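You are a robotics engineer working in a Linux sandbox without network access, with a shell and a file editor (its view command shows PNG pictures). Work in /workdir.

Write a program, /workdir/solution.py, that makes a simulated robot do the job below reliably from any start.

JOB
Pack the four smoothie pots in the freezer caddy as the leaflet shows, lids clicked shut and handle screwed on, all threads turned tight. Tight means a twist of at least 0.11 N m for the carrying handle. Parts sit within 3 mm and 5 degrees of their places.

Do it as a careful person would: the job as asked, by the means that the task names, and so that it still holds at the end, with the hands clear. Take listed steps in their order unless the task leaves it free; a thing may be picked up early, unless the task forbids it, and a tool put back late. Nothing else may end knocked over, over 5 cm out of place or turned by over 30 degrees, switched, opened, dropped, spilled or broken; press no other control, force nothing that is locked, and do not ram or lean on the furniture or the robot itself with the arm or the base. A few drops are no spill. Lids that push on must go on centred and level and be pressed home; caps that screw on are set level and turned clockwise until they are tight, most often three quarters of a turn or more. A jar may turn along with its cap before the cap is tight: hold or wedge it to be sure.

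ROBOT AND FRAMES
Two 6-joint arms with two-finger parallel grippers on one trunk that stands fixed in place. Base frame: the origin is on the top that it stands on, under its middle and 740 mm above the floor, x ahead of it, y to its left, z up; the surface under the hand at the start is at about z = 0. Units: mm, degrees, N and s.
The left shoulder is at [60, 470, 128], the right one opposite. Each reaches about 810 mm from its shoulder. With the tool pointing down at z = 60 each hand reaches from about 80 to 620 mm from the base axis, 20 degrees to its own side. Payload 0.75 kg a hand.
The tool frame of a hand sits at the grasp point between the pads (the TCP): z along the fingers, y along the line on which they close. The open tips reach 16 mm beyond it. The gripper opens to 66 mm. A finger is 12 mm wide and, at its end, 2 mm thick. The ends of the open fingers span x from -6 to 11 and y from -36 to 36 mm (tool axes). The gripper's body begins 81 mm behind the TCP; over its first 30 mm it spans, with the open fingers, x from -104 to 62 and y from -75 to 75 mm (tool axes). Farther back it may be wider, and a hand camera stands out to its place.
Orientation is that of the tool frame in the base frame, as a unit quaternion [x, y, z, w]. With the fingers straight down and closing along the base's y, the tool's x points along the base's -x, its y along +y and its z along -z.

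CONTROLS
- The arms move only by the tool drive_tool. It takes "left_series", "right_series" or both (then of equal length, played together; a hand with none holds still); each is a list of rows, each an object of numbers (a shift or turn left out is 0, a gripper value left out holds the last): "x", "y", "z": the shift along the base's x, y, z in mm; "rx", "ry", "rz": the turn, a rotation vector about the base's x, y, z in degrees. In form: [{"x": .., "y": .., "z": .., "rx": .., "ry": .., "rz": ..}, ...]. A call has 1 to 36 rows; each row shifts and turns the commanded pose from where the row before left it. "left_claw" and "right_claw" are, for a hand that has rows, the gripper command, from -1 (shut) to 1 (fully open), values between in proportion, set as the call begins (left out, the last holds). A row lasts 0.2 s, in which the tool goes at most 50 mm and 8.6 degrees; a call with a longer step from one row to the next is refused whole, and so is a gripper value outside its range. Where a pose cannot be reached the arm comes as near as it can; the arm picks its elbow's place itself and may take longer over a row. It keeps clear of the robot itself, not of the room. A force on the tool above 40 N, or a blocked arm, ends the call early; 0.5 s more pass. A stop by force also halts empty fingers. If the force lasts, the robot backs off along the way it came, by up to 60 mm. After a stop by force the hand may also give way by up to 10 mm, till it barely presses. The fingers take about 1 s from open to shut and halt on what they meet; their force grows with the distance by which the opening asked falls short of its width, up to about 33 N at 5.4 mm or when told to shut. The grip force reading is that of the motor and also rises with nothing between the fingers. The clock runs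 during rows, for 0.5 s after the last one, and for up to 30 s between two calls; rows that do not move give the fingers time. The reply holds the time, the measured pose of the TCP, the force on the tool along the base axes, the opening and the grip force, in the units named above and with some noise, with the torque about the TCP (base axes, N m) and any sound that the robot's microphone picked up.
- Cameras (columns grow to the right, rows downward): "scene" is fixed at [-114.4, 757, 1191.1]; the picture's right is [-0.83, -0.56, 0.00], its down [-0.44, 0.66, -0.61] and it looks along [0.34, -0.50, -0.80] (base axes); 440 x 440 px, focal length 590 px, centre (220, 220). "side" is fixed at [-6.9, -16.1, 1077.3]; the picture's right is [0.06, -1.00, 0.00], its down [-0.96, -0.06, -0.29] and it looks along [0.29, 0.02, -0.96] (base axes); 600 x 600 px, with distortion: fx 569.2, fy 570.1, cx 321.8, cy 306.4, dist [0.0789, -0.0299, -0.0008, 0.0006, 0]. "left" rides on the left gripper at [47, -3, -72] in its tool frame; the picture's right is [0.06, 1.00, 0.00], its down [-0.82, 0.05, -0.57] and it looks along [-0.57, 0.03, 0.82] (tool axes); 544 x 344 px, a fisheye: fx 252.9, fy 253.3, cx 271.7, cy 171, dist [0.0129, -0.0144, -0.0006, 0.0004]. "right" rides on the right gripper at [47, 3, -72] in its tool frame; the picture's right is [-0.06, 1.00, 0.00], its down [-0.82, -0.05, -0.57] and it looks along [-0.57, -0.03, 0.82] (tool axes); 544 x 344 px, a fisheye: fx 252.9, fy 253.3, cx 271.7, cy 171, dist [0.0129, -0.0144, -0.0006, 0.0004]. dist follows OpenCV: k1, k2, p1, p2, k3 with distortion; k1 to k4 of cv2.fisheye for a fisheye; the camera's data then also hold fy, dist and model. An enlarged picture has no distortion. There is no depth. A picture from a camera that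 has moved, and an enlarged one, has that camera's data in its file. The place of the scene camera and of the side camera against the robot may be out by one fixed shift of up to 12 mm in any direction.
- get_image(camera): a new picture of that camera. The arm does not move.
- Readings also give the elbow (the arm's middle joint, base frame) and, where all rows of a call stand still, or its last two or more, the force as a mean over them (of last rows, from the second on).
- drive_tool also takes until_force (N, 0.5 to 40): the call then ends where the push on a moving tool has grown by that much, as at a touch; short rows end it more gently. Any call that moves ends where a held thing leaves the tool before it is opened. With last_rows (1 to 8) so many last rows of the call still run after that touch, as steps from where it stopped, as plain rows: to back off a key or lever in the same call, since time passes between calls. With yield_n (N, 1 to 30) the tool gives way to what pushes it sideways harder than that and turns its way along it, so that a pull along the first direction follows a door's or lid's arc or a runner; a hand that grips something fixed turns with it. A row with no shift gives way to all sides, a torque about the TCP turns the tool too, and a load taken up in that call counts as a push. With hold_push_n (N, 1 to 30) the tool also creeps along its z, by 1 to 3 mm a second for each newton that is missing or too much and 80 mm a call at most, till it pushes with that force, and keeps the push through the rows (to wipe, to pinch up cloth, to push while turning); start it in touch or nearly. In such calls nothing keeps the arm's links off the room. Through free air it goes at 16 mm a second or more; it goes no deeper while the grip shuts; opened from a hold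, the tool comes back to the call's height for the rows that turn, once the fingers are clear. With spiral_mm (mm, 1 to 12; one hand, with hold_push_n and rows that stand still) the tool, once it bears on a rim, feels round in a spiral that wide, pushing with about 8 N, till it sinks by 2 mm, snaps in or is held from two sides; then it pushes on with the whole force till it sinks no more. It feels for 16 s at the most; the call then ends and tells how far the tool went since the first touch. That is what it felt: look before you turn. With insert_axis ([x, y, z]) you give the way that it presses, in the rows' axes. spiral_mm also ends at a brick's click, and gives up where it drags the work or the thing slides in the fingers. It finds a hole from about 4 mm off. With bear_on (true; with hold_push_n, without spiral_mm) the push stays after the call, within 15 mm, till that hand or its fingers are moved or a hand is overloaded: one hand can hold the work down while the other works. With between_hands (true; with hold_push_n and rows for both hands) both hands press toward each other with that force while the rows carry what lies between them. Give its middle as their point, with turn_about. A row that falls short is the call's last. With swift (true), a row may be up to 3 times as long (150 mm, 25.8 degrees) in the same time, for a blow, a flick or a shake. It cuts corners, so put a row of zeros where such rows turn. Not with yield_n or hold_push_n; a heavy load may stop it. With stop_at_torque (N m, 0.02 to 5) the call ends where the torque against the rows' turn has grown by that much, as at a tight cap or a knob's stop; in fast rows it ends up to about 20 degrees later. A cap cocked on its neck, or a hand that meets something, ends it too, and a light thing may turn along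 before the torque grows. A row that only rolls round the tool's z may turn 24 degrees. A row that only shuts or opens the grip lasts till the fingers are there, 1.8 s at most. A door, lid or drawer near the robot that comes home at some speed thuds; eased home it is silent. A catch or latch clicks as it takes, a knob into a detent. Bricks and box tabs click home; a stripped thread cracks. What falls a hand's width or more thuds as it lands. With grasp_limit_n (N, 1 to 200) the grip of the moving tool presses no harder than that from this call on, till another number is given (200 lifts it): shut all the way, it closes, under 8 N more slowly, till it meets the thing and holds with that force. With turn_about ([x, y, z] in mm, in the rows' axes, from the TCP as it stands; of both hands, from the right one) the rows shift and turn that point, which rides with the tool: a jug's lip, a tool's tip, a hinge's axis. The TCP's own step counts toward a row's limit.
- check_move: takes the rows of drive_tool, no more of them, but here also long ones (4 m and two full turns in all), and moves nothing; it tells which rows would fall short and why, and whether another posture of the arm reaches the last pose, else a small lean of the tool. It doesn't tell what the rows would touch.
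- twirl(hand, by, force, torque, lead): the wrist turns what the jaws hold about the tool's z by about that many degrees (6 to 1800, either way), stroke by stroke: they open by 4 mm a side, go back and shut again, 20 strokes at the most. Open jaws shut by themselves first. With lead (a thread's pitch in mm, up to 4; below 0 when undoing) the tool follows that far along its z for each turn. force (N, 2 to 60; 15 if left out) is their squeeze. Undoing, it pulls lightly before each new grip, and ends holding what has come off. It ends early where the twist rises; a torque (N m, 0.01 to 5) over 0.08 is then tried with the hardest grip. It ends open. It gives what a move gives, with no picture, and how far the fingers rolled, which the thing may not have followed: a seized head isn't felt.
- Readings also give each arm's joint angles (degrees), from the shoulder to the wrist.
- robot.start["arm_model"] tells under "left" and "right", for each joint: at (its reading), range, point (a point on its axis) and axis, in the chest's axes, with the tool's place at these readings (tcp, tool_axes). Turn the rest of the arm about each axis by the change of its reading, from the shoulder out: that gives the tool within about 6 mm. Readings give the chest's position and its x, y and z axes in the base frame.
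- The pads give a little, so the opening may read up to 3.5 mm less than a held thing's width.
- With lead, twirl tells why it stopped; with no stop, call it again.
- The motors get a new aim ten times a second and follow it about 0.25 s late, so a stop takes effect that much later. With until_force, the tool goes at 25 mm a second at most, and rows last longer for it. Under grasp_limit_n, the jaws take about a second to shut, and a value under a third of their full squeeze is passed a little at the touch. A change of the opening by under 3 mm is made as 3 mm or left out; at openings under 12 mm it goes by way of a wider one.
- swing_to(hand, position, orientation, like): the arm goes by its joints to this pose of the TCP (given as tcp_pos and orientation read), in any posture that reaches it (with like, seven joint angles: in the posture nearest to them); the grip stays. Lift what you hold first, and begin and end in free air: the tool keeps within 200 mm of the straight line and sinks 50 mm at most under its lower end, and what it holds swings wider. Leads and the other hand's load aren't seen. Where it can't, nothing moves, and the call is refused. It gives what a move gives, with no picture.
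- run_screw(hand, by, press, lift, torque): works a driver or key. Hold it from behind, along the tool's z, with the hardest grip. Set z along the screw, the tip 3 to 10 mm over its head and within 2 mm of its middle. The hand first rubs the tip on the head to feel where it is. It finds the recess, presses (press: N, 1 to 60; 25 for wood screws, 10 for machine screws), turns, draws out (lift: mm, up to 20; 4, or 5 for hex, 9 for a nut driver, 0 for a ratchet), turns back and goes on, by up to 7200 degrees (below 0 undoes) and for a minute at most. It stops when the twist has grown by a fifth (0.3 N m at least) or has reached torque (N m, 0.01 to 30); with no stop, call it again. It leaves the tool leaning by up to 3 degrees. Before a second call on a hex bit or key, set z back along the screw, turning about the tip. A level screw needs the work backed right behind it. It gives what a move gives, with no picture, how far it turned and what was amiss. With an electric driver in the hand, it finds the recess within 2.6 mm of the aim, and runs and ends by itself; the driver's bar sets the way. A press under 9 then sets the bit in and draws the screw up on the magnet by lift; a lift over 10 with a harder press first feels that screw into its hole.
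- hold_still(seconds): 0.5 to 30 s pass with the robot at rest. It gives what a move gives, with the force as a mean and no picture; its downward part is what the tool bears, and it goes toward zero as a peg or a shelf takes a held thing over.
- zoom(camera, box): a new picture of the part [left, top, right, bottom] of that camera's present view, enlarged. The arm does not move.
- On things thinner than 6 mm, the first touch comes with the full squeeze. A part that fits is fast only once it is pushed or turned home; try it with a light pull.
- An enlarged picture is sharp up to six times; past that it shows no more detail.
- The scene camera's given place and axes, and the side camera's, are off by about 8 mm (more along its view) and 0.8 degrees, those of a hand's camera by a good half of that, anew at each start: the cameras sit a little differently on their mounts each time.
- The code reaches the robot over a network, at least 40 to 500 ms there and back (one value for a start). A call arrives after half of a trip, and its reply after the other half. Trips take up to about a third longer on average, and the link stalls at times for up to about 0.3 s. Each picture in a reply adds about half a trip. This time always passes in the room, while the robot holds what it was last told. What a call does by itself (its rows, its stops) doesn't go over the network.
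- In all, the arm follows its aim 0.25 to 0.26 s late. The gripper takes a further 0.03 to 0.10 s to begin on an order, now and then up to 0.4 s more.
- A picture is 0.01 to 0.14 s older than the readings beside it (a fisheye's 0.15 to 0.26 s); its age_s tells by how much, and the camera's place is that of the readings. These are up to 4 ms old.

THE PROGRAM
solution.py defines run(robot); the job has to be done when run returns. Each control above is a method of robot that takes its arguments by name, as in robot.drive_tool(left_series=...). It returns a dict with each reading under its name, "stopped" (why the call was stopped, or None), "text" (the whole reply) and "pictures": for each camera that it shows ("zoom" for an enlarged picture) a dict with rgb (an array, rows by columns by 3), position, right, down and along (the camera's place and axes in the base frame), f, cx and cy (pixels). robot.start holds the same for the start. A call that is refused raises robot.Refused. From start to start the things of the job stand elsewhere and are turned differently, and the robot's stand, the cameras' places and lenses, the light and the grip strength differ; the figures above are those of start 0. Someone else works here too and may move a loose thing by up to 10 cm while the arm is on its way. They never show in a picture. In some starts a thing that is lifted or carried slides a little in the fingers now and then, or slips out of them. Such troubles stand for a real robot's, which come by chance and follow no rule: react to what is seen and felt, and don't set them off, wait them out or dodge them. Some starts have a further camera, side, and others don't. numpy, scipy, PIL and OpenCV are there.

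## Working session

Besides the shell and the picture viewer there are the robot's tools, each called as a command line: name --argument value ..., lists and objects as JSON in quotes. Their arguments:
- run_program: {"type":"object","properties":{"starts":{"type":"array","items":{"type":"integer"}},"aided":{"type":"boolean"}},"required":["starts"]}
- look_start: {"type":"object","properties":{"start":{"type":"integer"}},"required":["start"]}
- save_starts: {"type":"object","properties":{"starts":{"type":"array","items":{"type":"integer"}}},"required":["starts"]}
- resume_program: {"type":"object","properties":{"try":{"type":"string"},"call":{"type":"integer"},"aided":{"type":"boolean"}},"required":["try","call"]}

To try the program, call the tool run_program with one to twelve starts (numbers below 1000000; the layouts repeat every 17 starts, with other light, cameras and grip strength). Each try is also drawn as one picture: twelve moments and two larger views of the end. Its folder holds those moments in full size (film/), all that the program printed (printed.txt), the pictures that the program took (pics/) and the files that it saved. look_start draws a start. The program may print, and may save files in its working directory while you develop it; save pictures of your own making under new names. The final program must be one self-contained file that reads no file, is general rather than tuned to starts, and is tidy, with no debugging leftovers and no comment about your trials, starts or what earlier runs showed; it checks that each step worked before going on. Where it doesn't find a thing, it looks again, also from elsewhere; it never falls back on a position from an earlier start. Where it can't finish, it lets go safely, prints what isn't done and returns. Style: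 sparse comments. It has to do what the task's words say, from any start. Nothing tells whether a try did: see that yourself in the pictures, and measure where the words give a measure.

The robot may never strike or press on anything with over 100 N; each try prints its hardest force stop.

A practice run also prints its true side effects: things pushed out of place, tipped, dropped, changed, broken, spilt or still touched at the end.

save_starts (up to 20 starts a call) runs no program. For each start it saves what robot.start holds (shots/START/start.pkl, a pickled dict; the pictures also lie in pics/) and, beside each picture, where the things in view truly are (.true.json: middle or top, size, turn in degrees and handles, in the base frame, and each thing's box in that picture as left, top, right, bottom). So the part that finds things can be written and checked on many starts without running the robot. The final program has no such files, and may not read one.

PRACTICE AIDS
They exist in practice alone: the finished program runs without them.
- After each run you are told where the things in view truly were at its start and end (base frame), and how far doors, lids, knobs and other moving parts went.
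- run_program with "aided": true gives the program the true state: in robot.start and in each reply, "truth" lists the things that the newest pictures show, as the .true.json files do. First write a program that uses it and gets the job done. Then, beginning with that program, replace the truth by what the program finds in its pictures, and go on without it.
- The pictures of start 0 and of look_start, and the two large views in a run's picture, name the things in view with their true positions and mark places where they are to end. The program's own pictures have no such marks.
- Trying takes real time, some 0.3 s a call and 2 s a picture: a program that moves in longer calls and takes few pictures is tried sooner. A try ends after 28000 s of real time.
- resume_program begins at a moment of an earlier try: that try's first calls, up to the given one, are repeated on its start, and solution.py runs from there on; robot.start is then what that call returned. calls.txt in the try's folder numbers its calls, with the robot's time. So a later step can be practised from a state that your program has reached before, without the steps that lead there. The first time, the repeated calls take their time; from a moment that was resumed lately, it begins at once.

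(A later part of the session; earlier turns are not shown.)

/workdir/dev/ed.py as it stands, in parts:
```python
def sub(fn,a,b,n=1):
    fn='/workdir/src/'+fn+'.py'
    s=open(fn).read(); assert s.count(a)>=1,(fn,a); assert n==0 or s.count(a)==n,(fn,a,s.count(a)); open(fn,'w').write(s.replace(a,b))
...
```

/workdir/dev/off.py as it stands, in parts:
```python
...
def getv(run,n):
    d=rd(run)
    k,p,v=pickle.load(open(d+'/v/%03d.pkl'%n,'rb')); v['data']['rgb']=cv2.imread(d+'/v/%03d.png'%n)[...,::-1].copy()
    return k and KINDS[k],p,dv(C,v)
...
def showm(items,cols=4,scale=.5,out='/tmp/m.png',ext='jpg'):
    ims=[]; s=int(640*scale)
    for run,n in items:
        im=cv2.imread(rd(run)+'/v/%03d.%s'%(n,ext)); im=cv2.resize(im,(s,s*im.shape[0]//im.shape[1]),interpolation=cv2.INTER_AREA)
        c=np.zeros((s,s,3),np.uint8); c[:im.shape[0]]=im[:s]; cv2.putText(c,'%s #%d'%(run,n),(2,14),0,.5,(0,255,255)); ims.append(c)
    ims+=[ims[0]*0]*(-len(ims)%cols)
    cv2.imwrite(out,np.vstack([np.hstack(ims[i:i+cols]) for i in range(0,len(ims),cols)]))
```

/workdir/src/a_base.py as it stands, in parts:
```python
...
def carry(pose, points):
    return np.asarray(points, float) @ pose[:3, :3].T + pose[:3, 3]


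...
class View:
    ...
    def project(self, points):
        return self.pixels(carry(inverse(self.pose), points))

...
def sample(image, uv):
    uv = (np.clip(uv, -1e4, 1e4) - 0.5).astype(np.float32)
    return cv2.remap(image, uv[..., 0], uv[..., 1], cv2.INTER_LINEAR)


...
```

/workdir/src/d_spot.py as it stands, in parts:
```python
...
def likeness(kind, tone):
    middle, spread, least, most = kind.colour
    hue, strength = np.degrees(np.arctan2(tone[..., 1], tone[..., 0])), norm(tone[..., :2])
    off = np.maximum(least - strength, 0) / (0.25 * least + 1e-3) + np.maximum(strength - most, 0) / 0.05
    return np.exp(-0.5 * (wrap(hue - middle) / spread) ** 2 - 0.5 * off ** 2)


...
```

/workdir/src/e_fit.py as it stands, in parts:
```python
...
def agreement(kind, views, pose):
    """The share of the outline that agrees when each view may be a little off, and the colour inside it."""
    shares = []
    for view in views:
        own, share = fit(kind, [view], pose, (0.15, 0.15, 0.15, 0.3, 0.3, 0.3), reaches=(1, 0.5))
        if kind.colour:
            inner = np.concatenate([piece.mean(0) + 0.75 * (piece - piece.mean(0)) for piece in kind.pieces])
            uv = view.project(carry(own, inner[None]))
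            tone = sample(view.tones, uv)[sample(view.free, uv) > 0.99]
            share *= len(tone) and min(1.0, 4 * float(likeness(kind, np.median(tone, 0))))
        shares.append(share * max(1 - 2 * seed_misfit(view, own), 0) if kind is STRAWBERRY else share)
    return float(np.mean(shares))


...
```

```bash
cd /workdir && cat src/j_place.py src/k_job.py
```

```text
class Placer(Hands):
    """Lines parts up with their places on the caddy, and looks how they sit there."""

    def __init__(self, robot):
        super().__init__(robot)
        self.centres = {well: [np.array(at, float)] for well, at in [*WELLS.items(), ("stud", (0, 0))]}

    def seat(self, well, height, on=None):
        """A place in the caddy's frame: amid the well and what is stacked in it, or on one layer of that stack."""
        return frame(pos=(*(np.mean(self.centres[well], 0) if on is None else self.centres[well][on]), height))

    def sight(self, arm, target):
        """One look at the caddy and any load; gives the tool pose that puts the load, or else the tool, at the target."""
        view = arm.look(box=LOAD_BOX)
        if arm.load is None:
            return self.caddy_in(view) @ target
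        self.in_hand(arm, view)
        caddy = self.caddy_in(view)
        log("  load at", (inverse(caddy) @ arm.load.pose)[:3, 3] - target[:3, 3], truth=(arm.load, target))  #dev
        return caddy @ target @ inverse(arm.load.held)

    def line_up(self, arm, target, above, across, along, level=1.5):
        """Moves and looks in turn till the load is seen this far above its target; gives the tool pose at the target."""
        for slack in (1, 1, 1, 1, 1.3, 1.6, 2, 2.5, 3):
            goal = self.sight(arm, target)
            pose = self.raised(arm, goal, goal[2, 3] + above)
            miss = difference(pose, arm.pose)
            if max(norm(miss[:2]) / across, abs(miss[2]) / along, norm(miss[3:5]) / level, abs(miss[5]) / 2) < slack:
                log("  lined up", miss, arm.q)  #dev
                return goal
            arm.settle(pose, 0.75 * across, 0.75 * along, 8, 0.6 * level)
        raise Trouble("the %s hand can't be lined up with the caddy" % arm.side)

    def hover(self, arm, target, over, across=0.8):
        """Brings the load over its target, with its foot at the height over; gives the tool pose at the target."""
        foot = target[2, 3] - arm.load.kind.half
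        goal = self.room.caddy @ target @ inverse(arm.load.held)
        self.travel(arm, self.raised(arm, goal, goal[2, 3] + RIM + 20 - foot))
        goal = self.sight(arm, target)
        arm.go(self.raised(arm, goal, goal[2, 3] + over + 2 - foot), 10)
        arm.settle(self.raised(arm, goal, goal[2, 3] + over - foot), across, 1.2, 4)
        return self.line_up(arm, target, over - foot, across, 1.5)

    def seated(self, thing, seat, spread, well=None):
        """Looks whether a part is at its seat, and where those under it in the well are.

        Gives its pose in the seat's frame, or None.
        """
        kind, point = thing.kind, carry(self.room.caddy, seat[:3, 3]) + UP * 20
        distance, slant = (220, 32) if kind is HANDLE else (150, 0) if kind in FILLINGS else (160, 20)
        arms = sorted(self.arms, key=lambda arm: norm((point - arm.shoulder)[:2]) - 1000 * (arm is self.active))
        if not any(self.face(arm, point, distance, slant, 0, most) for most in (8, 48) for arm in arms):
            raise Trouble("the %s can't be looked at" % kind.name)
        view = self.active.look(box=[150, 0, 394, 244])
        caddy = self.caddy_in(view)
        for under in self.room.in_well(well) if well else ():
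            layer, reach = (1, 2) if under.kind is POT else (2, 5)
            first = caddy @ self.seat(well, under.at[2], layer)
            pose, share = fit(under.kind, [view], slide(under.kind, view, first, reach)[0], (3, 3, 0.1, 0.1, 0.1, 1), first=first)
            log("  under", under.kind.name, round(share, 2), (inverse(caddy) @ pose)[:2, 3] - WELLS[well])  #dev
            if share > 0.4:
                self.centres[well][layer] = (inverse(caddy) @ pose)[:2, 3]
        first = caddy @ seat
        pose = fit(kind, [view], slide(kind, view, first, 2 if kind is POT else 9)[0], spread, first=first)[0]
        share, off = agreement(kind, [view], pose), inverse(first) @ pose
        log("  seated", kind.name, round(share, 2), off[:3, 3], "tilt", round(tilt_of(off), 1), "yaw", round(wrap(bearing(off[:3, 0]), 90), 1), self.active.side, thing.grip and thing.grip.lean, view=(kind, pose, view), truth=(thing, seat))  #dev
        if share < 0.3:
            return None
        thing.pose, thing.measured = self.room.caddy @ seat @ off, True
        return off

    def clearance(self, inside, outside, well):
        """How far one finger in a pot and one beside it stay from the pots, the deck and the stud (caddy's frame)."""
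        walls = norm(outside[:, None, :2] - [stack[1] for name, stack in self.centres.items() if name in WELLS]) - POT.radius
        own = POT_INSIDE - norm(inside[:, :2] - self.centres[well][1])
        return min(np.maximum(own, inside[:, 2] - RIM).min(), np.maximum(walls.min(1), outside[:, 2] - RIM).min(),
                   np.maximum(norm(outside[:, :2]) - 7, outside[:, 2] - STUD).min(), outside[:, 2].min() - DECK)

    def nudges(self, kind, well, pose, shift, on_top):
        """Ways for a finger in the pot to shift a part by a change of the opening: (strain, tool, opening, change)."""
        way, across = unit(shift), np.cross(UP, unit(shift))
        sink = 0 if on_top else 7.5 if kind is STRAWBERRY else 3.5
        for side, opens, roll, lean, width in product((-1, 1), (1, -1)[:1 + on_top], (0,) if on_top else range(-12, 19, 6),
                                                      range(-24, 25, 8), (16, 26, 36)):
            y = side * opens * way
            rot = turn(across * roll) @ turn(way * lean) @ np.c_[np.cross(UP, y), y, -UP]
            inside, outside = (finger_end(width, s) @ rot.T for s in (side, -side))
            tip = inside[:6].mean(0)
            tip[2] = inside[:6, 2].min() if on_top else tip[2]
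            options = []
            for a, b in product(range(-8, 9, 4), repeat=2) if on_top else product((0.5, 1.0, 1.6), (-2, 0, 2)):
                tool = frame(rot, pose[:3, 3] + UP * (kind.half - sink) + across * b + way * a * on_top - tip)
                stroke = norm(shift) + a * (not on_top)
                if not on_top:
                    tool[:3, 3] += way * (side_gap(kind, inverse(tool) @ pose, width, side) / np.cos(np.radians(roll)) - a)
                elif np.hypot(a, abs(b) + 6) > kind.radius:
                    continue
                room = min(self.clearance(inside + tool[:3, 3] + t * way, outside + tool[:3, 3] - t * way, well) for t in (0, stroke))
                if room > 0.3:
                    tight = 3 * max(2 - room, 0) + (np.hypot(a, b) / 8 if on_top else 2 * (1.6 - a) + abs(b) / 4)
                    options.append((tight + max(roll / 4, -roll / 24) + abs(lean) / 12, tool, width, side, opens))
            yield from sorted(options, key=lambda option: option[0])[:1]

    def nudge(self, thing, well, shift, on_top):
        """Shifts a filling in its pot with one finger, which pushes its side or drags it by its top."""
        kind, pose = thing.kind, inverse(self.room.caddy) @ thing.pose

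        def options():
            for strain, target, *rest in self.nudges(kind, well, pose, shift, on_top):
                for arm in self.arms:
                    tool = self.room.caddy @ target
                    q, back = (arm.solve(tool @ frame(pos=-UP * out)) for out in (0, 45))
                    if q is not None and back is not None and self.room.gap(carry(tool, hand_points(36)[-80:])) > 6:
                        yield strain + max(65 - back[2], 0) ** 2 / 400 + abs(q[5]) / 250 + (arm is not self.active), arm, target, *rest

        strain, *choice = least(options())
        if strain == np.inf:
            return False
        arm, target, width, side, opens = choice
        log("  nudge", kind.name, shift, "on top" if on_top else "side", round(strain, 1), arm.side, width, side, opens, "z", target[:3, 2])  #dev
        depth = (RIM + 4 - carry(target, PINCH)[2]) / -target[2, 2]
        above = target @ frame(pos=-UP * depth)
        self.travel(arm, self.raised(arm, self.room.caddy @ above, above[2, 3] + 25), width)
        arm.go(self.room.caddy @ above, 8)
        self.line_up(arm, above, 0, 1.2, 2)
        goal = self.sight(arm, target)
        short = 3.0 if on_top else 8.5 if kind is STRAWBERRY else 5.0
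        arm.go(goal @ frame(pos=-UP * (short + 2)), 5)
        goal = self.line_up(arm, target @ frame(pos=-UP * short), 0, 1.1 if on_top else 0.7, 1.5) @ frame(pos=UP * short)
        arm.go(goal, 2)
        if on_top:
            before = arm.pose  #dev
            arm.bear_down(arm.solve(goal), 2)
            log("  pressed", difference(arm.pose, goal), difference(arm.pose, before), arm.force)  #dev
            before = arm.pose  #dev
            arm.jaws(arm.width + opens * max(2 * norm(shift), 3.2))
            log("  dragged", difference(arm.pose, before)[:3] @ self.room.caddy[:3, :3], arm.width, arm.force)  #dev
        else:
            arm.settle(goal, 0.8, 0.8, 3)
            tool = target @ inverse(self.sight(arm, target)) @ arm.pose
            gap = side_gap(kind, inverse(tool) @ pose, arm.width, side)
            log("  beside", gap, difference(tool, target))  #dev
            arm.jaws(arm.width + max(2 * (max(gap, 0) + norm(shift)), 3.2))
            arm.jaws(arm.width - 3.5)
        lifted = arm.pose
        arm.go(lifted @ frame(pos=-UP * 6), 1.5)
        arm.go(lifted @ frame(pos=-UP * depth), 6)
        return True


def side_gap(kind, pose, width, side):
    """How far a part at this pose in the tool frame is from the back of one finger."""
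    _, y, z = carry(pose, kind.cloud).T
    return np.min((side * y - width / 2 - 2 - TAPER * (TIP - z))[z < TIP + 0.5], initial=30)


# ---------------------------------------------------------------- the job

LID_SHUT = 75.0
HANDLE_SEATED = 85.4
TIGHT = 0.26  # N m as read, which includes about 0.06 of the wrist's friction
STROKE_END = 150.0
TRIES = 6
NUDGES = 6


class Job(Placer):
    """The leaflet's steps, each with its check."""

    def __init__(self, robot):
        super().__init__(robot)
        self.doubts = []

    def put_pot(self, pot, well):
        arm, target = self.fetch(pot, self.seat(well, WELL_FLOOR + POT.half), well)
        goal = self.hover(arm, target, DECK + 3)
        for _ in range(4):
            for height in (19, 14):
                arm.settle(moved(goal, UP * height), 0.8, 1.5, 3)
            height = (arm.pose - self.sight(arm, target))[2, 3]
            log("  pot down", height, difference(goal, arm.pose))  #dev
            if height < 17.5:
                break
            arm.go(self.raised(arm, goal, goal[2, 3] + 27), 4)
            goal = self.line_up(arm, target, 25, 0.6, 1.5)
        else:
            raise Trouble("the pot does not enter its well")
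        # From here on the well guides the pot.
        goal = moved(arm.pose, -UP * height)
        for height in (8, 1.5):
            arm.settle(moved(goal, UP * height), 1.2, 1.5, 2)
            log("  pot down", height, difference(goal, arm.pose))  #dev
        arm.go(moved(goal, -UP * 0.5), 3)
        self.let_go(arm, OPEN)

    def pot_is_in(self, pot, well):
        off = self.seated(pot, self.seat(well, WELL_FLOOR + POT.half), (1, 1, 1, 1, 1, 1))
        if off is None or norm(off[:3, 3]) > 3 or tilt_of(off) > 3:
            return False
        self.centres[well].append(WELLS[well] + np.clip(0.75 * off[:2, 3], -1, 1))
        return True

    def put_filling(self, thing, well):
        """The fingers don't fit into the pot: they lower the part as far as they can and let it go there."""
        arm, target = self.fetch(thing, self.seat(well, RIM + 3), well)
        goal = self.hover(arm, target, RIM + 4, 1.2)
        width = 2 * thing.kind.radius + 2.5
        fingers = carry(inverse(thing.held), np.r_[finger_end(width, -1), finger_end(width, 1)])
        lower = target[2, 3] - RIM - 1.5 + fingers[norm(fingers[:, :2]) > POT_INSIDE - 0.8, 2].min()
        target[2, 3] -= lower
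        arm.go(moved(goal, UP * (2.5 - lower)), 5)
        arm.settle(moved(goal, -UP * lower), 0.5, 0.9, 4, 0.25)
        self.line_up(arm, target, 0, 0.6, 1.1, 0.4)
        arm.load, thing.pose, thing.held = None, arm.pose @ thing.held, None
        arm.jaws(width)
        arm.jaws(arm.width - 6)
        self.rise(arm, 25, 8)

    def filling_is_in(self, thing, well):
        """Looks for the part in its pot, and nudges it till the stack is centred. A block slides with what is pressed on it."""
        kind, fruit, stack = thing.kind, thing.kind is FRUIT[well], self.centres[well]
        seat = self.seat(well, POT_BED + kind.half + 2 * BLOCKS[well].half * fruit)
        for left in range(NUDGES, -1, -1):
            off = self.seated(thing, seat, (5, 5, 0.3, 2, 2, 10), well)
            if off is None:
                return False
            at = (seat @ off)[:2, 3]
            layers = np.array(stack[2:] + [at])
            worst = norm(np.array(stack) - layers[:, None]).max()
            slip, shift = np.r_[layers[0] - at, 0], np.r_[np.mean(stack[:2], 0) - layers.mean(0), 0]
            log("  stack", round(worst, 1), np.array(stack[1:] + [at]).ravel() - np.tile(stack[0], len(stack)))  #dev
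            if worst < (2.3 if fruit else 1.9) or not left:
                break
            if norm(slip) > (1.2 if kind is STRAWBERRY else 2.2) or fruit and norm(shift) < 1:
                slip = slip * (abs(slip) == abs(slip).max()) if kind.square else slip
                if self.nudge(thing, well, slip, False):
                    continue
                shift = slip
            if not self.nudge(thing, well, shift, True):
                break
        if worst > 3 or tilt_of(off) > 5 or kind.square and abs(wrap(bearing(off[:3, 0]), 90)) > 5:
            self.doubts.append("the %s is not within 3 mm and 5 degrees of its place" % kind.name)
        stack.append(at)
        return True

    def put_lid(self, lid, well):
        arm, target = self.fetch(lid, self.seat(well, LID_SHUT + 2.5, 1), well)
        for each in self.arms:
            each.sounds.clear()
        goal = self.hover(arm, target, RIM + 3)
        arm.go(goal, 4)
        self.let_go(arm, OPEN)

    def lid_is_on(self, lid, well):
        off = self.seated(lid, self.seat(well, LID_SHUT + 1, 1), (3, 3, 2, 5, 5, 1))
        return off is not None and norm(off[:2, 3]) < 2.5 and off[2, 3] < 3 and tilt_of(off) < 3.5

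    def clicked(self):
        return any(re.search("snap|click", sound) for arm in self.arms for sound in arm.sounds)

    def press_lid(self, well):
        """Presses a lid home with the fingertips, harder and harder till it clicks."""
        lid = next(thing for thing in self.room.in_well(well) if thing.kind is LID)

        def poses():
            for arm, lean, yaw in product(self.arms, range(0, 41, 8), (0, -45, 45)):
                tool = arm.posed(carry(lid.pose, [0, 0, LID.half]), yaw, lean)
                tool[:3, 3] -= tool[:3, :3] @ [6.0 * (lean > 0), 0, TIP]
                q = arm.solve(moved(tool, UP * 12))
                if q is not None and self.room.gap(carry(tool, hand_points(20)), self.room.in_well(well)) > 4:
                    yield lean / 10 + abs(yaw) / 90 + max(65 - q[2], 0) ** 2 / 300 + 2 * (arm is not self.active), arm, tool

        strain, *choice = least(poses())
        if strain == np.inf:
            raise Trouble("no hand can reach the lid")
        arm, tool = choice
        self.travel(arm, self.raised(arm, tool, tool[2, 3] + 25), 20)
        arm.settle(moved(tool, UP * 6), 1.2, 2, 6)
        arm.go(tool, 3)
        q = arm.solve(tool)
        for force in (8, 13, 18, 23, 28, 33):
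            arm.bear_down(q, force)
            log("  press", force, difference(arm.pose, tool)[:3], arm.force, arm.sounds)  #dev
            if self.clicked() or arm.force[2] > 35:
                break
        arm.go(moved(tool, UP * 15), 6)
        if not self.clicked():
            raise Trouble("the lid does not click shut")

    def put_handle(self, handle, well):
        """Lowers the handle onto the stud; where it only stands on the stud's top, feels for it a little aside."""
        arm, target = self.fetch(handle, self.seat(well, HANDLE_SEATED))
        goal = self.hover(arm, target, STUD + 3.5)
        for x, y in ((0, 0), (-1.7, 0), (1.7, 0), (0, -1.7), (0, 1.7), (-3.2, 0), (3.2, 0)):
            aside = moved(goal, goal[:3, :2] @ (x, y))
            for height in (15, 11, 7, 4, 2):
                arm.settle(self.raised(arm, aside, aside[2, 3] + height), 0.8, 2, 4 if height == 15 else 2)
                log("  handle down", height, difference(aside, arm.pose), arm.force)  #dev
            goal = self.sight(arm, target)
            if (arm.pose - goal)[2, 3] < 7.5:
                self.stroke(arm)
                return self.let_go(arm, 54)
        raise Trouble("the handle does not go onto the stud")

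    def handle_is_on(self, handle, well):
        off = self.seated(handle, self.seat(well, HANDLE_SEATED), (0.5, 0.5, 3, 1, 1, 1))
        return off is not None and norm(off[:2, 3]) < 2.5 and off[2, 3] < 6 and tilt_of(off) < 4

    def stroke(self, arm):
        """One clockwise stroke with a light push; tells whether the twist rose."""
        arm.bear_down(arm.q, 2)
        free = arm.roll(STROKE_END - arm.spin * arm.q[5], 4, stop_at_torque=0.1)
        log("  stroke", free, arm.q, arm.twist, arm.force, arm.pose[2, 3])  #dev
        return not free

    def tighten(self, arm):
        """Creeps on till the twist has read tight twice; tells whether it did."""
        firm = 0
        for _ in range(14):
            arm.roll(2, 1, rest=3)
            log("  tighten", arm.q[5], arm.twist, arm.width)  #dev
            firm += arm.twist > TIGHT
            if firm == 2 or arm.twist > 1.4 * TIGHT:
                return True
        return False

    def screw_handle(self):
        handle = self.room.in_well("stud")[0]
        arm, held = handle.grip.arm, handle.grip.held

        def tool(spin):
            pose = arm.posed(self.room.caddy[:3, 3] + UP * handle.at[2], spin)
            return self.leaned(arm, frame(pose[:3, :3], pose[:3, 3] - pose[:3, :3] @ held[:3, 3]), handle.at + UP * 35, 4)

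        self.travel(arm, self.raised(arm, tool(0), tool(0)[2, 3] + 45), 54)
        arm.go(moved(tool(0), UP * 3), 8)
        for _ in range(10):
            arm.go_joints(np.r_[arm.q[:5], -arm.spin * STROKE_END], 30)
            view = arm.look(box=LOAD_BOX)
            caddy = self.caddy_in(view)
            pose, share = fit(HANDLE, [view], caddy @ self.seat("stud", handle.at[2]), (0.3, 0.3, 2, 0.3, 0.3, 1))
            handle.pose = self.room.caddy @ inverse(caddy) @ pose
            log("  handle", round(share, 2), (inverse(caddy) @ pose)[:3, 3], view=(HANDLE, pose, view))  #dev
            arm.settle(tool(STROKE_END), 0.8, 2, 6)
            arm.jaws(0, grasp_limit_n=HANDLE.force)
            if abs(arm.width + 1 - 2 * HANDLE.radius) > 4:
                raise Trouble("the handle is not between the fingers")
            tight = self.stroke(arm) and self.tighten(arm)
            arm.jaws(54)
            if tight:
                break
        self.rise(arm, 45, 8)
        if not tight or not self.handle_is_on(handle, "stud") or handle.at[2] > HANDLE_SEATED + 1.8:
            raise Trouble("the handle is not screwed down tight")

    def place(self, kind, well, put, check):
        """Brings a part of this kind to its place, unless a mishap has already left it there."""
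        place = carry(self.room.caddy, self.seat(well, 0)[:3, 3])
        thing = min((thing for thing in self.room.things if thing.kind is kind and not thing.well),
                    key=lambda thing: norm((thing.at - place)[:2]))
        if not (norm((thing.at - place)[:2]) < 50 and check(thing, well)):
            put(thing, well)
            if not check(thing, well):
                raise Trouble("the %s is not in its place" % kind.name)
        thing.well = well

    def steps(self):
        yield "calibrating the arms", self.calibrate
        yield "finding the parts", self.take_stock
        for well in WELLS:
            yield "pot in the %s well" % well, partial(self.place, POT, well, self.put_pot, self.pot_is_in)
        for well, kind in [*BLOCKS.items(), *FRUIT.items()]:
            yield "%s in its pot" % kind.name, partial(self.place, kind, well, self.put_filling, self.filling_is_in)
        for well in WELLS:
            yield "lid on the %s pot" % well, partial(self.place, LID, well, self.put_lid, self.lid_is_on)
            yield "that lid clicked shut", partial(self.press_lid, well)
        yield "handle on the stud", partial(self.place, HANDLE, "stud", self.put_handle, self.handle_is_on)
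        yield "handle turned tight", self.screw_handle

    def recover(self):
        """Puts back what a hand still holds, and gets the hand clear."""
        arm = self.active
        if arm is None:
            return
        thing = arm.load
        arm.drive([STILL])
        if thing is not None:
            if abs(arm.width + 2 - thing.grip.width) < 6:
                self.rise(arm, 55, 8)
                self.set_down(arm, thing.origin)
                return
            thing.assume(carry(arm.pose, thing.held[:3, 3])[:2])
            arm.load, thing.held = None, None
        elif arm.width > 8:
            arm.jaws(min(OPEN, arm.width + (12 if carry(arm.pose, PINCH)[2] < 60 or arm.pose[2, 3] > 110 else 0)))
        arm.unstick()
        self.rise(arm, 40, 10)

    def persist(self, step):
        """Does a step, trying again after a mishap."""
        for attempt in range(TRIES):
            try:
                if attempt:
                    self.recover()
                    if self.room.bare is not None:
                        self.check_caddy(self.active or self.arms[0])
                return step()
            except Trouble as trouble:
                log("TROUBLE", trouble)  #dev
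                last = trouble
        raise last

    def stand_clear(self):
        for _ in range(3):
            try:
                if self.active is not None:
                    self.recover()
                    self.park(self.active)
                return
            except Trouble as trouble:
                print("While clearing the hands:", trouble)


def run(robot):
    job = Job(robot)
    steps = list(job.steps())
    try:
        while steps:
            job.persist(steps[0][1])
            steps.pop(0)
    except Trouble as trouble:
        print("Stopped because %s. Not done: %s." % (trouble, "; ".join(name for name, _ in steps)))
    job.stand_clear()
    for doubt in job.doubts:
        print("Not right:", doubt)
    if not steps and not job.doubts:
        print("The caddy is packed.")
```

```bash
cd /workdir && cat dev/off.py dev/fl.py dev/exp.py dev/sol_play.py dev/brief.py dev/build.py; cat dev/ed.py; nproc
```

```text
import sys,os
sys.path.insert(0,'/workdir/dev'); os.makedirs('/tmp/off',exist_ok=True); os.chdir('/tmp/off')
from exp import *
class Fake:
    start=None; Refused=Exception
def st(run,name='end'):
    d=rd(run)
    return restore(Fake(),d+'/'+name+'.pkl')[0]
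C.log=lambda *a,view=None,truth=None:print(*a)
def getv(run,n):
    d=rd(run)
    k,p,v=pickle.load(open(d+'/v/%03d.pkl'%n,'rb')); v['data']['rgb']=cv2.imread(d+'/v/%03d.png'%n)[...,::-1].copy()
    return k and KINDS[k],p,dv(C,v)
def lines(run): return open(rd(run)+'/out.txt').read().split('\n')
def show(run,ns,cols=4,scale=.5,out='/tmp/m.png'):
    d=rd(run)
    ims=[]
    for n in ns:
        im=cv2.imread(d+'/v/%03d.jpg'%n); s=int(640*scale); im=cv2.resize(im,(s,s*im.shape[0]//im.shape[1]),interpolation=cv2.INTER_AREA)
        c=np.zeros((s,s,3),np.uint8); c[:im.shape[0]]=im[:s]; cv2.putText(c,str(n),(2,14),0,.5,(0,255,255)); ims.append(c)
    ims+=[ims[0]*0]*(-len(ims)%cols)
    cv2.imwrite(out,np.vstack([np.hstack(ims[i:i+cols]) for i in range(0,len(ims),cols)]))
def rd(run):
    if isinstance(run,tuple): return '/workdir/runs/%03d_start%d'%run
    return glob.glob('/workdir/runs/%03d_*'%run)[0]
def showm(items,cols=4,scale=.5,out='/tmp/m.png',ext='jpg'):
    ims=[]; s=int(640*scale)
    for run,n in items:
        im=cv2.imread(rd(run)+'/v/%03d.%s'%(n,ext)); im=cv2.resize(im,(s,s*im.shape[0]//im.shape[1]),interpolation=cv2.INTER_AREA)
        c=np.zeros((s,s,3),np.uint8); c[:im.shape[0]]=im[:s]; cv2.putText(c,'%s #%d'%(run,n),(2,14),0,.5,(0,255,255)); ims.append(c)
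    ims+=[ims[0]*0]*(-len(ims)%cols)
    cv2.imwrite(out,np.vstack([np.hstack(ims[i:i+cols]) for i in range(0,len(ims),cols)]))
import sys; sys.path.insert(0,'/workdir/dev')
from off import *
def unpack(d):
    d=dict(d); d['data']=dict(d['data']); d['data']['rgb']=cv2.imdecode(d['data']['rgb'],1); return dv(C,d)
def falls(pat='0[34]*',kind=None):
    for f in sorted(glob.glob('/workdir/runs/%s/fall*.pkl'%pat)):
        D=pickle.load(open(f,'rb'))
        if kind and not any(k in D['kind'] for k in kind.split(',')): continue
        D['id']=f.split('_start')[1].replace('/fall','.')[:-4]; D['f']=f
        for k in('wide','deck','close'): D[k]=[unpack(v) for v in D[k]]
        D['k']=KINDS[D['kind']]
        cad=[t for t in D['all'] or [] if 'caddy' in t['name']]
        yield D
def grid(ims,cols,out='/tmp/m.png'):
    s=max(i.shape[0] for i in ims),max(i.shape[1] for i in ims)
    ims=[np.pad(i,((0,s[0]-i.shape[0]),(0,s[1]-i.shape[1]),(0,0))) for i in ims]
    ims+=[ims[0]*0]*(-len(ims)%cols)
    cv2.imwrite(out,np.vstack([np.hstack(ims[i:i+cols]) for i in range(0,len(ims),cols)]))
def thumb(v,txt,size=250):
    im=cv2.resize(v.rgb[...,::-1],(size,size*v.rgb.shape[0]//v.rgb.shape[1]),interpolation=cv2.INTER_AREA); cv2.putText(im,txt,(2,12),0,.42,(0,0,255)); return im
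import sys
sys.path.insert(0,'/workdir/dev')
from vis import *
out=open('out.txt','w'); os.makedirs('v',exist_ok=True); N=[0]; TR=[]; CALLS=[0]; T0=time.time()
TRUTH=[None]
def truth_rel(thing,seat):
    T=TRUTH[0]
    if not T: return ()
    cad=[t for t in T if 'caddy' in t['name']]
    if not cad: return ()
    c=frame(yawed(cad[0]['yaw']),[*cad[0]['centre'][:2],0]); n=thing.kind.name
    K=[carry(inverse(c),t['centre'])-seat[:3,3] for t in T if (t['name']=='freezer pot' if n=='pot' else n in t['name'])]
    K=[k for k in K if norm(k[:2])<30]
    return ('TRUE',K[0]) if K else ()
def P(*a,view=None,truth=None):
    if truth: a=a+truth_rel(*truth)
    if view is not None:
        N[0]+=1; a=a+('#%d'%N[0],); k,p,v=view
        cv2.imwrite('v/%03d.jpg'%N[0],draw(k,p,v,None) if k is not None else v.rgb[...,::-1])
        cv2.imwrite('v/%03d.png'%N[0],v.rgb[...,::-1])
        d=vd(v); d['data']={a:b for a,b in d['data'].items() if a!='rgb'}; pickle.dump((k and k.name,p,d),open('v/%03d.pkl'%N[0],'wb'))
    print('%4d'%CALLS[0],*a,file=out,flush=True)
C.log=P
tf=open('trace.txt','w')
def tr(a,begin,goal,aim,heading): print(a.side[0],*np.r_[begin,goal,aim,a.q,heading,a.reply[a.side+'_contact_force']].round(3),file=tf,flush=True)
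C.trace=tr
class Counted:
    def __init__(s,r,base=0): s.r=r; s.start=r.start; s.Refused=r.Refused; CALLS[0]=base
    def __getattr__(s,n):
        f=getattr(s.r,n)
        def g(**k):
            CALLS[0]+=1; r=f(**k)
            if n in('zoom','get_image'): TRUTH[0]=r.get('truth')
            ex=[l for l in r['text'].split('\n') if l.strip() and not any(w in l for w in('clock','left_','right_','chest','joints allow','icture','truth'))]
            if ex and n not in('zoom','get_image'): P('   text',n,ex)
            return r
        return g
import io,traceback
class Pk(pickle.Pickler):
    def persistent_id(s,o): return o.name if isinstance(o,Kind) else 'ROBOT' if isinstance(o,Counted) else None
def save(J,fn,i=0):
    for a in J.arms: a.reply={k:v for k,v in a.reply.items() if k!='pictures'}
    with open(fn,'wb') as f: Pk(f).dump((J.__dict__,CALLS[0],i))
def restore(robot,fn):
    R=Counted(robot)
    class U(pickle.Unpickler):
        def persistent_load(s,n): return R if n=='ROBOT' else KINDS[n]
    J=Job.__new__(Job); d,CALLS[0],i=U(open(fn,'rb')).load(); J.__dict__.update(d); return J,i
def play(robot,fn=None,stop=99):
    J,i0=restore(robot,fn) if fn else (Job(Counted(robot)),0)
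    try:
        for i,(name,f) in enumerate(J.steps()):
            if i<i0: continue
            if i>=stop: break
            P('=== STEP',i,name,'t=%.0f'%max(a.reply.get('clock',0) for a in J.arms),'real %.0f'%(time.time()-T0)); save(J,'s%02d.pkl'%i,i); J.persist(f)
        if stop==99: J.stand_clear()
    except SystemExit: pass
    except Exception as e: P('FAILED',traceback.format_exc())
    save(J,'end.pkl',i); P('end',J.doubts); return J
def upgrade(J):
    for a in J.arms: a.spin=np.sign(a.axes[5]@a.home[:3,2])
    for t in J.room.things:
        if not hasattr(t,"missed"): t.missed=[]
    for w,c in J.centres.items():
        if not isinstance(c,list):
            J.centres[w]=[np.array(WELLS.get(w,(0,0)),float)]+[c]*any(t.kind is POT for t in J.room.in_well(w))+[(inverse(J.room.caddy)@t.pose)[:2,3] for t in J.room.in_well(w) if t.kind in BLOCKS.values()]
    return J
_restore=restore
def restore(robot,fn):
    J,i=_restore(robot,fn); return upgrade(J),i
def inject(J,p,seed,kinds=None):
    """practice only: lets things fall over the caddy"""
    rng=np.random.default_rng(seed); orig=Arm.drive; plan={}
    def drive(self,rows,claw=None,**o):
        t=self.load
        if t is not None and t not in plan: plan[t]=rng.uniform(-25,110) if rng.random()<p and (kinds is None or t.kind in kinds) else None
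        if t is not None and plan[t] is not None and not o:
            at=carry(self.pose,t.held[:3,3]); P_=at+np.cumsum(np.array(rows)[:,:3],0)
            depth=95-abs(carry(inverse(J.room.caddy),P_)[:,:2]).max(1)
            run=np.cumsum(norm(np.array(rows)[:,:2])*(depth>-25))-25
            if run[-1]>-10 and depth[-1]>20:
                f=np.linspace(0,len(rows),len(rows)*20+1); r=np.interp(f,np.arange(len(rows)+1),np.r_[-25,run]); k=f[min(np.searchsorted(r,min(plan[t],run[-1]-.01)),len(f)-1)]
                plan[t]=None; i=min(int(k),len(rows)-1)
                orig(self,list(rows[:i])+[np.array(rows[i])*(k-i)]+[STILL],claw)
                w=self.width; orig(self,[STILL],min(66,w+8)); P('INJECTED',t.kind.name,carry(inverse(J.room.caddy),carry(self.pose,t.held[:3,3])))
                orig(self,[STILL]*3,0); self.aim=None
                raise Trouble('injected slip')
        return orig(self,rows,claw,**o)
    Arm.drive=drive
def stress(robot,p,seed,kinds=None,stop=99,fn=None):
    J,i0=restore(robot,fn) if fn else (Job(Counted(robot)),0); inject(J,p,seed,kinds); C.TRIES=3
    for i,(name,f) in enumerate(J.steps()):
        if i<i0: continue
        if i>=stop: break
        P('=== STEP',i,name,'t=%.0f'%max(a.reply.get('clock',0) for a in J.arms),'real %.0f'%(time.time()-T0)); save(J,'s%02d.pkl'%i,i)
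        try: J.persist(f)
        except Trouble as e: P('FAILED',name,e); break
        except Exception as e: P('FAILED',traceback.format_exc()); break
    save(J,'end.pkl',i); P('end',J.doubts)
import sys; sys.path.insert(0,'/workdir/dev')
from exp import *
def run(robot): play(robot)
import sys,glob,re
for d in sorted(glob.glob('/workdir/runs/%03d_*'%int(sys.argv[1]))):
    if len(sys.argv)>2 and not d.endswith('start'+sys.argv[2]): continue
    print('#####',d)
    for l in open(d+'/out.txt'):
        if re.search(r'TROUBLE|FAILED|SLID|stack|nudge|seated (pot|lid|handle)|end |search|tighten|text|Error|STEP 2[23]|plan.*relay [-\d]|calibrated',l) and 'heard: snap' not in l: print(l.rstrip()[:170])
import glob,re,sys,subprocess
src=''.join(open(f).read() for f in sorted(glob.glob('/workdir/src/*.py')))
src=''.join(l for l in src.splitlines(True) if not l.rstrip().endswith('#dev'))
assert 'log(' not in src.replace('np.log(','') and 'trace(' not in src
open('/workdir/solution.py','w').write(src)
compile(src,'solution.py','exec')
print(len(src.splitlines()),'lines; longest',max(map(len,src.splitlines())))
subprocess.run([sys.executable,'-m','pyflakes','/workdir/solution.py'])
def sub(fn,a,b,n=1):
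    fn='/workdir/src/'+fn+'.py'
    s=open(fn).read(); assert s.count(a)>=1,(fn,a); assert n==0 or s.count(a)==n,(fn,a,s.count(a)); open(fn,'w').write(s.replace(a,b))
def between(fn,a,b,new):
    """replace from the start of a up to (not including) b"""
    fn='/workdir/src/'+fn+'.py'
    s=open(fn).read(); assert s.count(a)==1,(fn,a,s.count(a)); i=s.index(a); j=len(s) if b is None else s.index(b,i+1); open(fn,'w').write(s[:i]+new+s[j:])
2
```

```bash
cd /workdir/dev && cat > t1.py <<'E'
from off import *
for run,n in (((38,30),164),((38,36),91)):
    k,p,v=getv(run,n)
    print(k.name,p[:3,3])
    inner = np.concatenate([piece.mean(0) + 0.75 * (piece - piece.mean(0)) for piece in k.pieces])
    uv=v.project(carry(p,inner[None])); ok=sample(v.free,uv)>.99
    rgb=sample(v.rgb,uv)[ok]; tone=sample(v.tones,uv)[ok]
    print(np.percentile(rgb,[10,30,50,70,90],axis=0), np.percentile(likeness(k,tone),[30,50,70,90]), np.median(tone,0), v.cast)
showm([((38,30),164),((38,36),91)],2,.7,ext='png')
E
python t1.py; grep -n "inspect handle\|inspect banana" ../runs/038_start30/out.txt ../runs/038_start36/out.txt | cut -c1-200
```

```text
handle [105.82  71.6   50.13]
[[ 43.   44.1  50. ]
 [ 53.   54.   61. ]
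 [ 63.   65.   83. ]
 [ 88.  103.  139. ]
 [130.  140.9 165. ]] [0.   0.03 0.21 0.84] [-0.03  0.15  1.29] [-0.03  0.  ]
banana [270.47  90.21  52.37]
[[253.  252.1 236. ]
 [254.  254.  240. ]
 [255.  255.  244. ]
 [255.  255.  250. ]
 [255.  255.  254. ]] [0. 0. 0. 0.] [-0.03  0.02  1.67] [ 0.03 -0.06]
../runs/038_start30/out.txt:6:  80   inspect handle 0.72 [281.86 294.82  23.77] tilt 83.1 #1
../runs/038_start30/out.txt:252: 468   inspect banana 0.99 [ 201.66 -350.45   13.99] tilt 89.9 #88
../runs/038_start30/out.txt:253: 470   inspect banana 0.98 [ 201.6  -350.45   14.43] tilt 89.7 #89
../runs/038_start30/out.txt:260: 499   inspect banana 0.98 [ 497.07 -501.51   11.84] tilt 0.5 #93
../runs/038_start30/out.txt:261: 501   inspect banana 0.96 [ 497.11 -501.57   11.75] tilt 0.4 #94
../runs/038_start30/out.txt:465: 827   inspect handle 0.71 [278.73 290.32  22.65] tilt 82.8 #159
../runs/038_start30/out.txt:466: 829   inspect handle 0.82 [278.4  289.76  21.88] tilt 83.7 #160
../runs/038_start30/out.txt:473: 856   inspect handle 0.09 [105.82  71.6   50.13] tilt 0.2 #164
../runs/038_start30/out.txt:475: 866   inspect handle 0.0 [81.36 47.64 31.73] tilt 60.2 #165
../runs/038_start30/out.txt:476: 868   inspect handle 0.01 [78.99 24.26 23.09] tilt 84.9 #166
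../runs/038_start30/out.txt:477: 870   inspect handle 0.0 [85.74 28.5  29.  ] tilt 61.8 #167
../runs/038_start30/out.txt:480: 922   inspect handle 0.0 [78.45 45.36 20.28] tilt 87.9 #168
../runs/038_start30/out.txt:481: 924   inspect handle 0.0 [101.21  71.32  13.22] tilt 84.6 #169
../runs/038_start30/out.txt:482: 926   inspect handle 0.0 [124.  10.  50.] tilt 0.0 #170
../runs/038_start30/out.txt:485: 934   inspect handle 0.16 [105.44  70.14  47.84] tilt 0.4 #171
../runs/038_start30/out.txt:487: 944   inspect handle 0.0 [82.99 41.91 19.75] tilt 77.5 #172
../runs/038_start30/out.txt:488: 946   inspect handle 0.0 [79.29 25.53 24.42] tilt 85.8 #173
../runs/038_start30/out.txt:489: 948   inspect handle 0.0 [87.06 34.92 32.6 ] tilt 71.8 #174
../runs/038_start30/out.txt:492:1000   inspect handle 0.0 [81.65 48.97 18.31] tilt 76.2 #175
../runs/038_start30/out.txt:493:1002   inspect handle 0.0 [138. 190.  50.] tilt 0.0 #176
../runs/038_start30/out.txt:494:1005   inspect handle 0.0 [103.65  55.33  21.02] tilt 94.2 #177
../runs/038_start30/out.txt:497:1014   inspect handle 0.16 [105.44  70.07  47.69] tilt 0.5 #178
../runs/038_start30/out.txt:499:1022   inspect handle 0.0 [113.85  37.76  60.37] tilt 4.5 #179
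../runs/038_start30/out.txt:500:1024   inspect handle 0.01 [79.11 26.43 25.74] tilt 82.8 #180
../runs/038_start30/out.txt:501:1026   inspect handle 0.0 [77.52 63.15 50.08] tilt 9.4 #181
../runs/038_start30/out.txt:504:1078   inspect handle 0.0 [82.8  38.49 20.49] tilt 97.8 #182
../runs/038_start30/out.txt:505:1080   inspect handle 0.0 [100.94  70.76  12.29] tilt 85.2 #183
../runs/038_start30/out.txt:506:1083   inspect handle 0.0 [103.57  56.08  21.63] tilt 82.2 #184
../runs/038_start30/out.txt:509:1092   inspect handle 0.18 [105.23  70.33  47.82] tilt 0.4 #185
../runs/038_start30/out.txt:511:1100   inspect handle 0.0 [81.79 46.61 31.54] tilt 60.8 #186
../runs/038_start30/out.txt:512:1102   inspect handle 0.01 [80.52 26.39 26.46] tilt 86.3 #187
../runs/038_start30/out.txt:513:1104   inspect handle 0.0 [87.87 32.62 34.17] tilt 62.2 #188
../runs/038_start30/out.txt:516:1156   inspect handle 0.0 [77.04 43.51 16.42] tilt 91.6 #189
../runs/038_start30/out.txt:517:1158   inspect handle 0.0 [136. 190.  50.] tilt 0.0 #190
../runs/038_start30/out.txt:518:1161   inspect handle 0.0 [106.49  61.69  27.3 ] tilt 91.9 #191
../runs/038_start30/out.txt:521:1170   inspect handle 0.18 [105.58  70.3   47.87] tilt 0.3 #192
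../runs/038_start30/out.txt:523:1178   inspect handle 0.0 [88.51 40.53 29.1 ] tilt 66.2 #193
../runs/038_start30/out.txt:524:1180   inspect handle 0.03 [71.22 15.84 33.39] tilt 74.1 #194
../runs/038_start30/out.txt:525:1182   inspect handle 0.0 [85.88 27.61 26.01] tilt 71.0 #195
../runs/038_start30/out.txt:528:1234   inspect handle 0.0 [77.07 44.99 17.74] tilt 86.7 #196
../runs/038_start30/out.txt:529:1237   inspect handle 0.0 [106.38  76.79  24.12] tilt 86.1 #197
../runs/038_start30/out.txt:530:1240   inspect handle 0.0 [92.29 77.73 15.47] tilt 88.2 #198
../runs/038_start30/out.txt:533:1248   inspect handle 0.18 [105.57  70.21  47.72] tilt 0.3 #199
../runs/038_start30/out.txt:535:1256   inspect handle 0.0 [87.02 34.2  20.3 ] tilt 85.9 #200
../runs/038_start30/out.txt:536:1258   inspect handle 0.01 [79.32 26.44 27.29] tilt 82.8 #201
../runs/038_start30/out.txt:537:1260   inspect handle 0.0 [83.15 65.73 47.67] tilt 14.1 #202
../runs/038_start30/out.txt:540:1312   inspect handle 0.0 [82.14 47.5  19.39] tilt 74.3 #203
../runs/038_start30/out.txt:541:1314   inspect handle 0.0 [106.56  71.89  22.62] tilt 70.3 #204
../runs/038_start30/out.txt:542:1317   inspect handle 0.0 [104.64  61.21  17.87] tilt 87.6 #205
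../runs/038_start36/out.txt:6:  80   inspect handle 0.82 [584.56 527.97  11.55] tilt 83.4 #1
../runs/038_start36/out.txt:218: 399   inspect banana 0.97 [ 321.69 -280.42   20.85] tilt 0.7 #79
../runs/038_start36/out.txt:219: 401   inspect banana 0.93 [ 322.1  -280.43   20.02] tilt 0.1 #80
../runs/038_start36/out.txt:260: 464   inspect banana 0.67 [272.62  94.89  67.53] tilt 39.3 #93
../runs/038_start36/out.txt:261: 466   inspect banana 0.51 [270.5   93.23  66.84] tilt 23.9 #94
../runs/038_start36/out.txt:451: 753   inspect handle 0.88 [584.96 528.05  11.9 ] tilt 85.1 #159
../runs/038_start36/out.txt:452: 755   inspect handle 0.87 [584.52 528.3   12.86] tilt 84.6 #160
../runs/038_start36/out.txt:459: 779   inspect handle 0.69 [522.62 491.73  51.91] tilt 0.4 #164
../runs/038_start36/out.txt:460: 781   inspect handle 0.67 [524.07 490.7   47.79] tilt 0.4 #165
```

View /tmp/m.png

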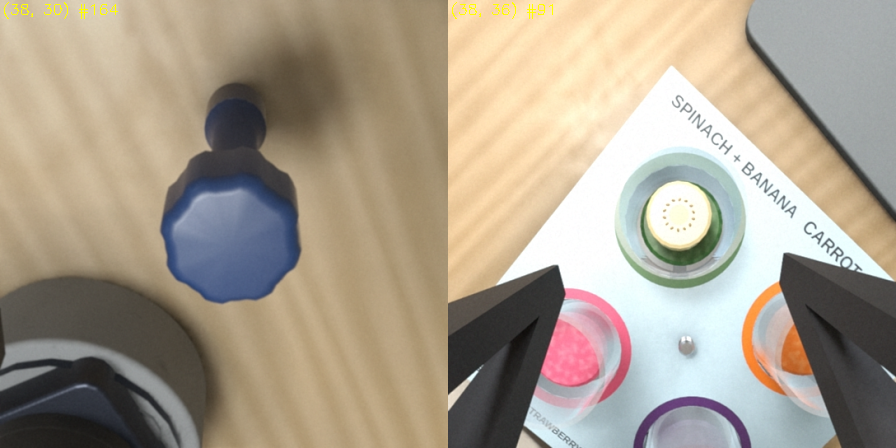

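```bash
cd /workdir/dev && python - <<'E'
from ed import *
sub('e_fit','''            tone = sample(view.tones, uv)[sample(view.free, uv) > 0.99]
            share *= len(tone) and min(1.0, 4 * float(likeness(kind, np.median(tone, 0))))
''','''            washed_out = (sample(view.rgb, uv).min(-1) > 225) * (kind in (LID, BANANA))
            like = np.maximum(likeness(kind, sample(view.tones, uv)), washed_out)[sample(view.free, uv) > 0.99]
            share *= len(like) and min(1.0, 3 * float(np.percentile(like, 75)))
''')
E
cat > t1.py <<'E'
from off import *
for run,n in (((38,30),164),((38,30),171),((38,36),91)):
    k,p,v=getv(run,n); print(agreement(k,[v],p))
E
python t1.py; cd ..; for s in 25 35; do echo == $s; grep -n -B12 -A8 "pot down 8" runs/038_start$s/out.txt | awk '{print}' | cut -c1-170 | grep -A8 -B12 -E "pot down 8 \[ *[-0-9.]+ +[-0-9.]+ +-1[2-9]"; done
```

```text
0.6514094155249184
0.6948057849316848
0.7407271631055277
== 25
62- 169   in hand 0.49 w 52.3 [ 0.02  0.06  0.05 -0.16  0.03  0.02] #26
63- 169   caddy 303 338 [ 0.06 -0.1   0.    0.05  0.09 -0.03]
64- 169   load at [-0.56 -0.05 83.16]
65- 172   in hand 0.66 w 52.3 [0.06 0.   0.02 0.06 0.05 0.03] #27
66- 172   caddy 241 282 [-0.21 -0.35  0.1   0.01  0.22 -0.06]
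67- 172   load at [ 0.57  0.03 25.95]
68- 172   lined up [ 0.02  0.43 -0.94  0.37  0.35  0.12] [52.25 23.54 82.63  0.4  75.54 11.36]
69- 178   SLID [ 0.74 -0.49  0.13 -2.82 -3.78  0.07]
70- 178   in hand 0.56 w 52.3 [0. 0. 0. 0. 0. 0.] #28
71- 178   caddy 215 269 [ 0.19  0.08 -0.04  0.07 -0.07  0.02]
72- 178   load at [-0.12 -0.26 15.65]
73- 178   pot down 15.45536439084185 [  1.11  -0.49 -15.19  -0.38  -0.06   0.23]
74: 180   pot down 8 [  0.46   0.16 -13.95  -0.07  -0.23   0.04]
75- 182   pot down 1.5 [ 1.9  -1.03 -4.11  0.61  0.3  -0.  ]
76- 189   caddy 345 359 [-0.38  1.21 -0.03  0.22  0.14  0.01]
77- 189   seated pot 0.18 [-1.85 -0.44 -0.11] tilt 0.6 yaw -0.0 left 0 #29
78- 189 TROUBLE the pot is not in its place
79- 195   caddy 404 419 [ 1.   -0.79  0.16  0.06 -0.02  0.05]
80- 197   caddy 331 349 [-0.46 -0.36  0.34  0.04  0.01 -0.04]
81- 197   seated pot 0.18 [-1.6  -0.6   0.14] tilt 1.3 yaw -0.0 left 0 #30
82- 199   inspect pot 0.46 [336.95 100.27  49.1 ] tilt 39.5 #31
== 35
42- 143   load at [-0.69 -1.16 82.11]
43- 149   in hand 0.56 w 52.3 [ 0.03  0.01  0.07 -0.1  -0.13  0.07] #19
44- 149   caddy 120 137 [ 0.41 -0.29  0.13 -0.2   0.26  0.08]
45- 149   load at [ 0.42  1.1  25.86]
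46- 158   in hand 0.55 w 52.3 [-0.01  0.02  0.04 -0.22 -0.24  0.12] #20
47- 158   caddy 123 137 [-0.08  0.43  0.06 -0.17  0.25 -0.01]
48- 158   load at [-0.73  0.23 24.25]
49- 158   lined up [ 0.05 -0.58  0.72 -0.49  0.61 -1.18] [ 55.29  45.91  47.38  10.71  61.21 -21.11]
50- 163   in hand 0.44 w 52.3 [ 0.53  0.12  0.13 -0.46  3.23  0.27] #21
51- 163   caddy 115 133 [-0.03 -0.06  0.05 -0.19  0.25  0.05]
52- 163   load at [ 1.54  0.17 15.47]
53- 163   pot down 15.550568047308019 [ -0.02   1.81 -15.75   0.4    0.45  -0.85]
54: 165   pot down 8 [ -0.28   2.06 -13.96   0.28   0.21  -0.04]
55- 167   pot down 1.5 [ -0.49   3.71 -11.46   1.1    0.51  -0.42]
56- 176   caddy 227 235 [-0.32 -0.11  0.24 -0.03  0.09  0.17]
57- 176   seated pot 0.6 [ 0.16  0.28 -0.26] tilt 0.4 yaw -0.0 right 24 #22
58- 176 === STEP 4 pot in the pink well t=319 real 371
59- 179   inspect pot 0.81 [252.79 215.68  39.26] tilt 0.1 #23
60- 181   inspect pot 0.45 [252.8  215.69  39.36] tilt 0.2 #24
61- 187 search pot on_top [(array([343., 212.]), 1.05), (array([229., 312.]), 0.49), (array([421., 202.]), 0.45)]
62- 189   inspect pot 0.88 [342.17 212.44  39.64] tilt 0.2 #25
--
95- 244   load at [ 1.   -0.42 22.88]
96- 253   in hand 0.68 w 51.9 [-0.02  0.03 -0.01  0.26 -0.23 -0.04] #39
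97- 253   caddy 134 151 [ 0.04  0.01 -0.53  0.21  0.02 -0.01]
98- 253   load at [-0.23  0.03 28.14]
99- 257   in hand 0.66 w 51.9 [-0.04 -0.03  0.02  0.38 -0.26 -0.13] #40
100- 257   caddy 138 152 [-0.09  0.1  -0.26  0.21 -0.02  0.01]
101- 257   load at [-0.69 -0.49 26.27]
102- 257   lined up [ 0.23 -0.34 -1.32 -0.57 -0.59  0.74] [65.51 42.11 51.91  1.29 67.9   2.32]
103- 264   in hand 0.61 w 51.9 [-0.36  0.14 -0.12 -0.16 -1.98 -0.01] #41
104- 264   caddy 125 137 [ 0.32 -0.21 -0.44  0.1  -0.03  0.03]
105- 264   load at [-0.85  0.38 17.84]
106- 264   pot down 17.45864357105893 [ -0.64  -0.91 -17.53   0.04  -0.37   1.05]
107: 266   pot down 8 [  0.23   1.24 -16.08   0.06   0.13   0.23]
108- 268   pot down 1.5 [ 0.66 -0.23 -8.35  0.84  0.6   0.87]
109- 275   caddy 205 215 [-0.4  -0.22 -0.55  0.19  0.13 -0.08]
110- 275   seated pot 0.25 [-0.66 -1.42 -1.32] tilt 0.6 yaw -0.0 left 16 #42
111- 275 TROUBLE the pot is not in its place
112- 281   caddy 379 413 [-0.21 -0.31  0.05  0.08  0.09  0.01]
113- 283   caddy 206 219 [ 0.06  0.22 -0.25  0.15  0.15 -0.02]
114- 283   seated pot 0.3 [-0.77 -1.98 -0.38] tilt 0.7 yaw 0.0 left 16 #43
115- 286   inspect pot 0.8 [304.7  -70.22  54.86] tilt 14.8 #44
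```

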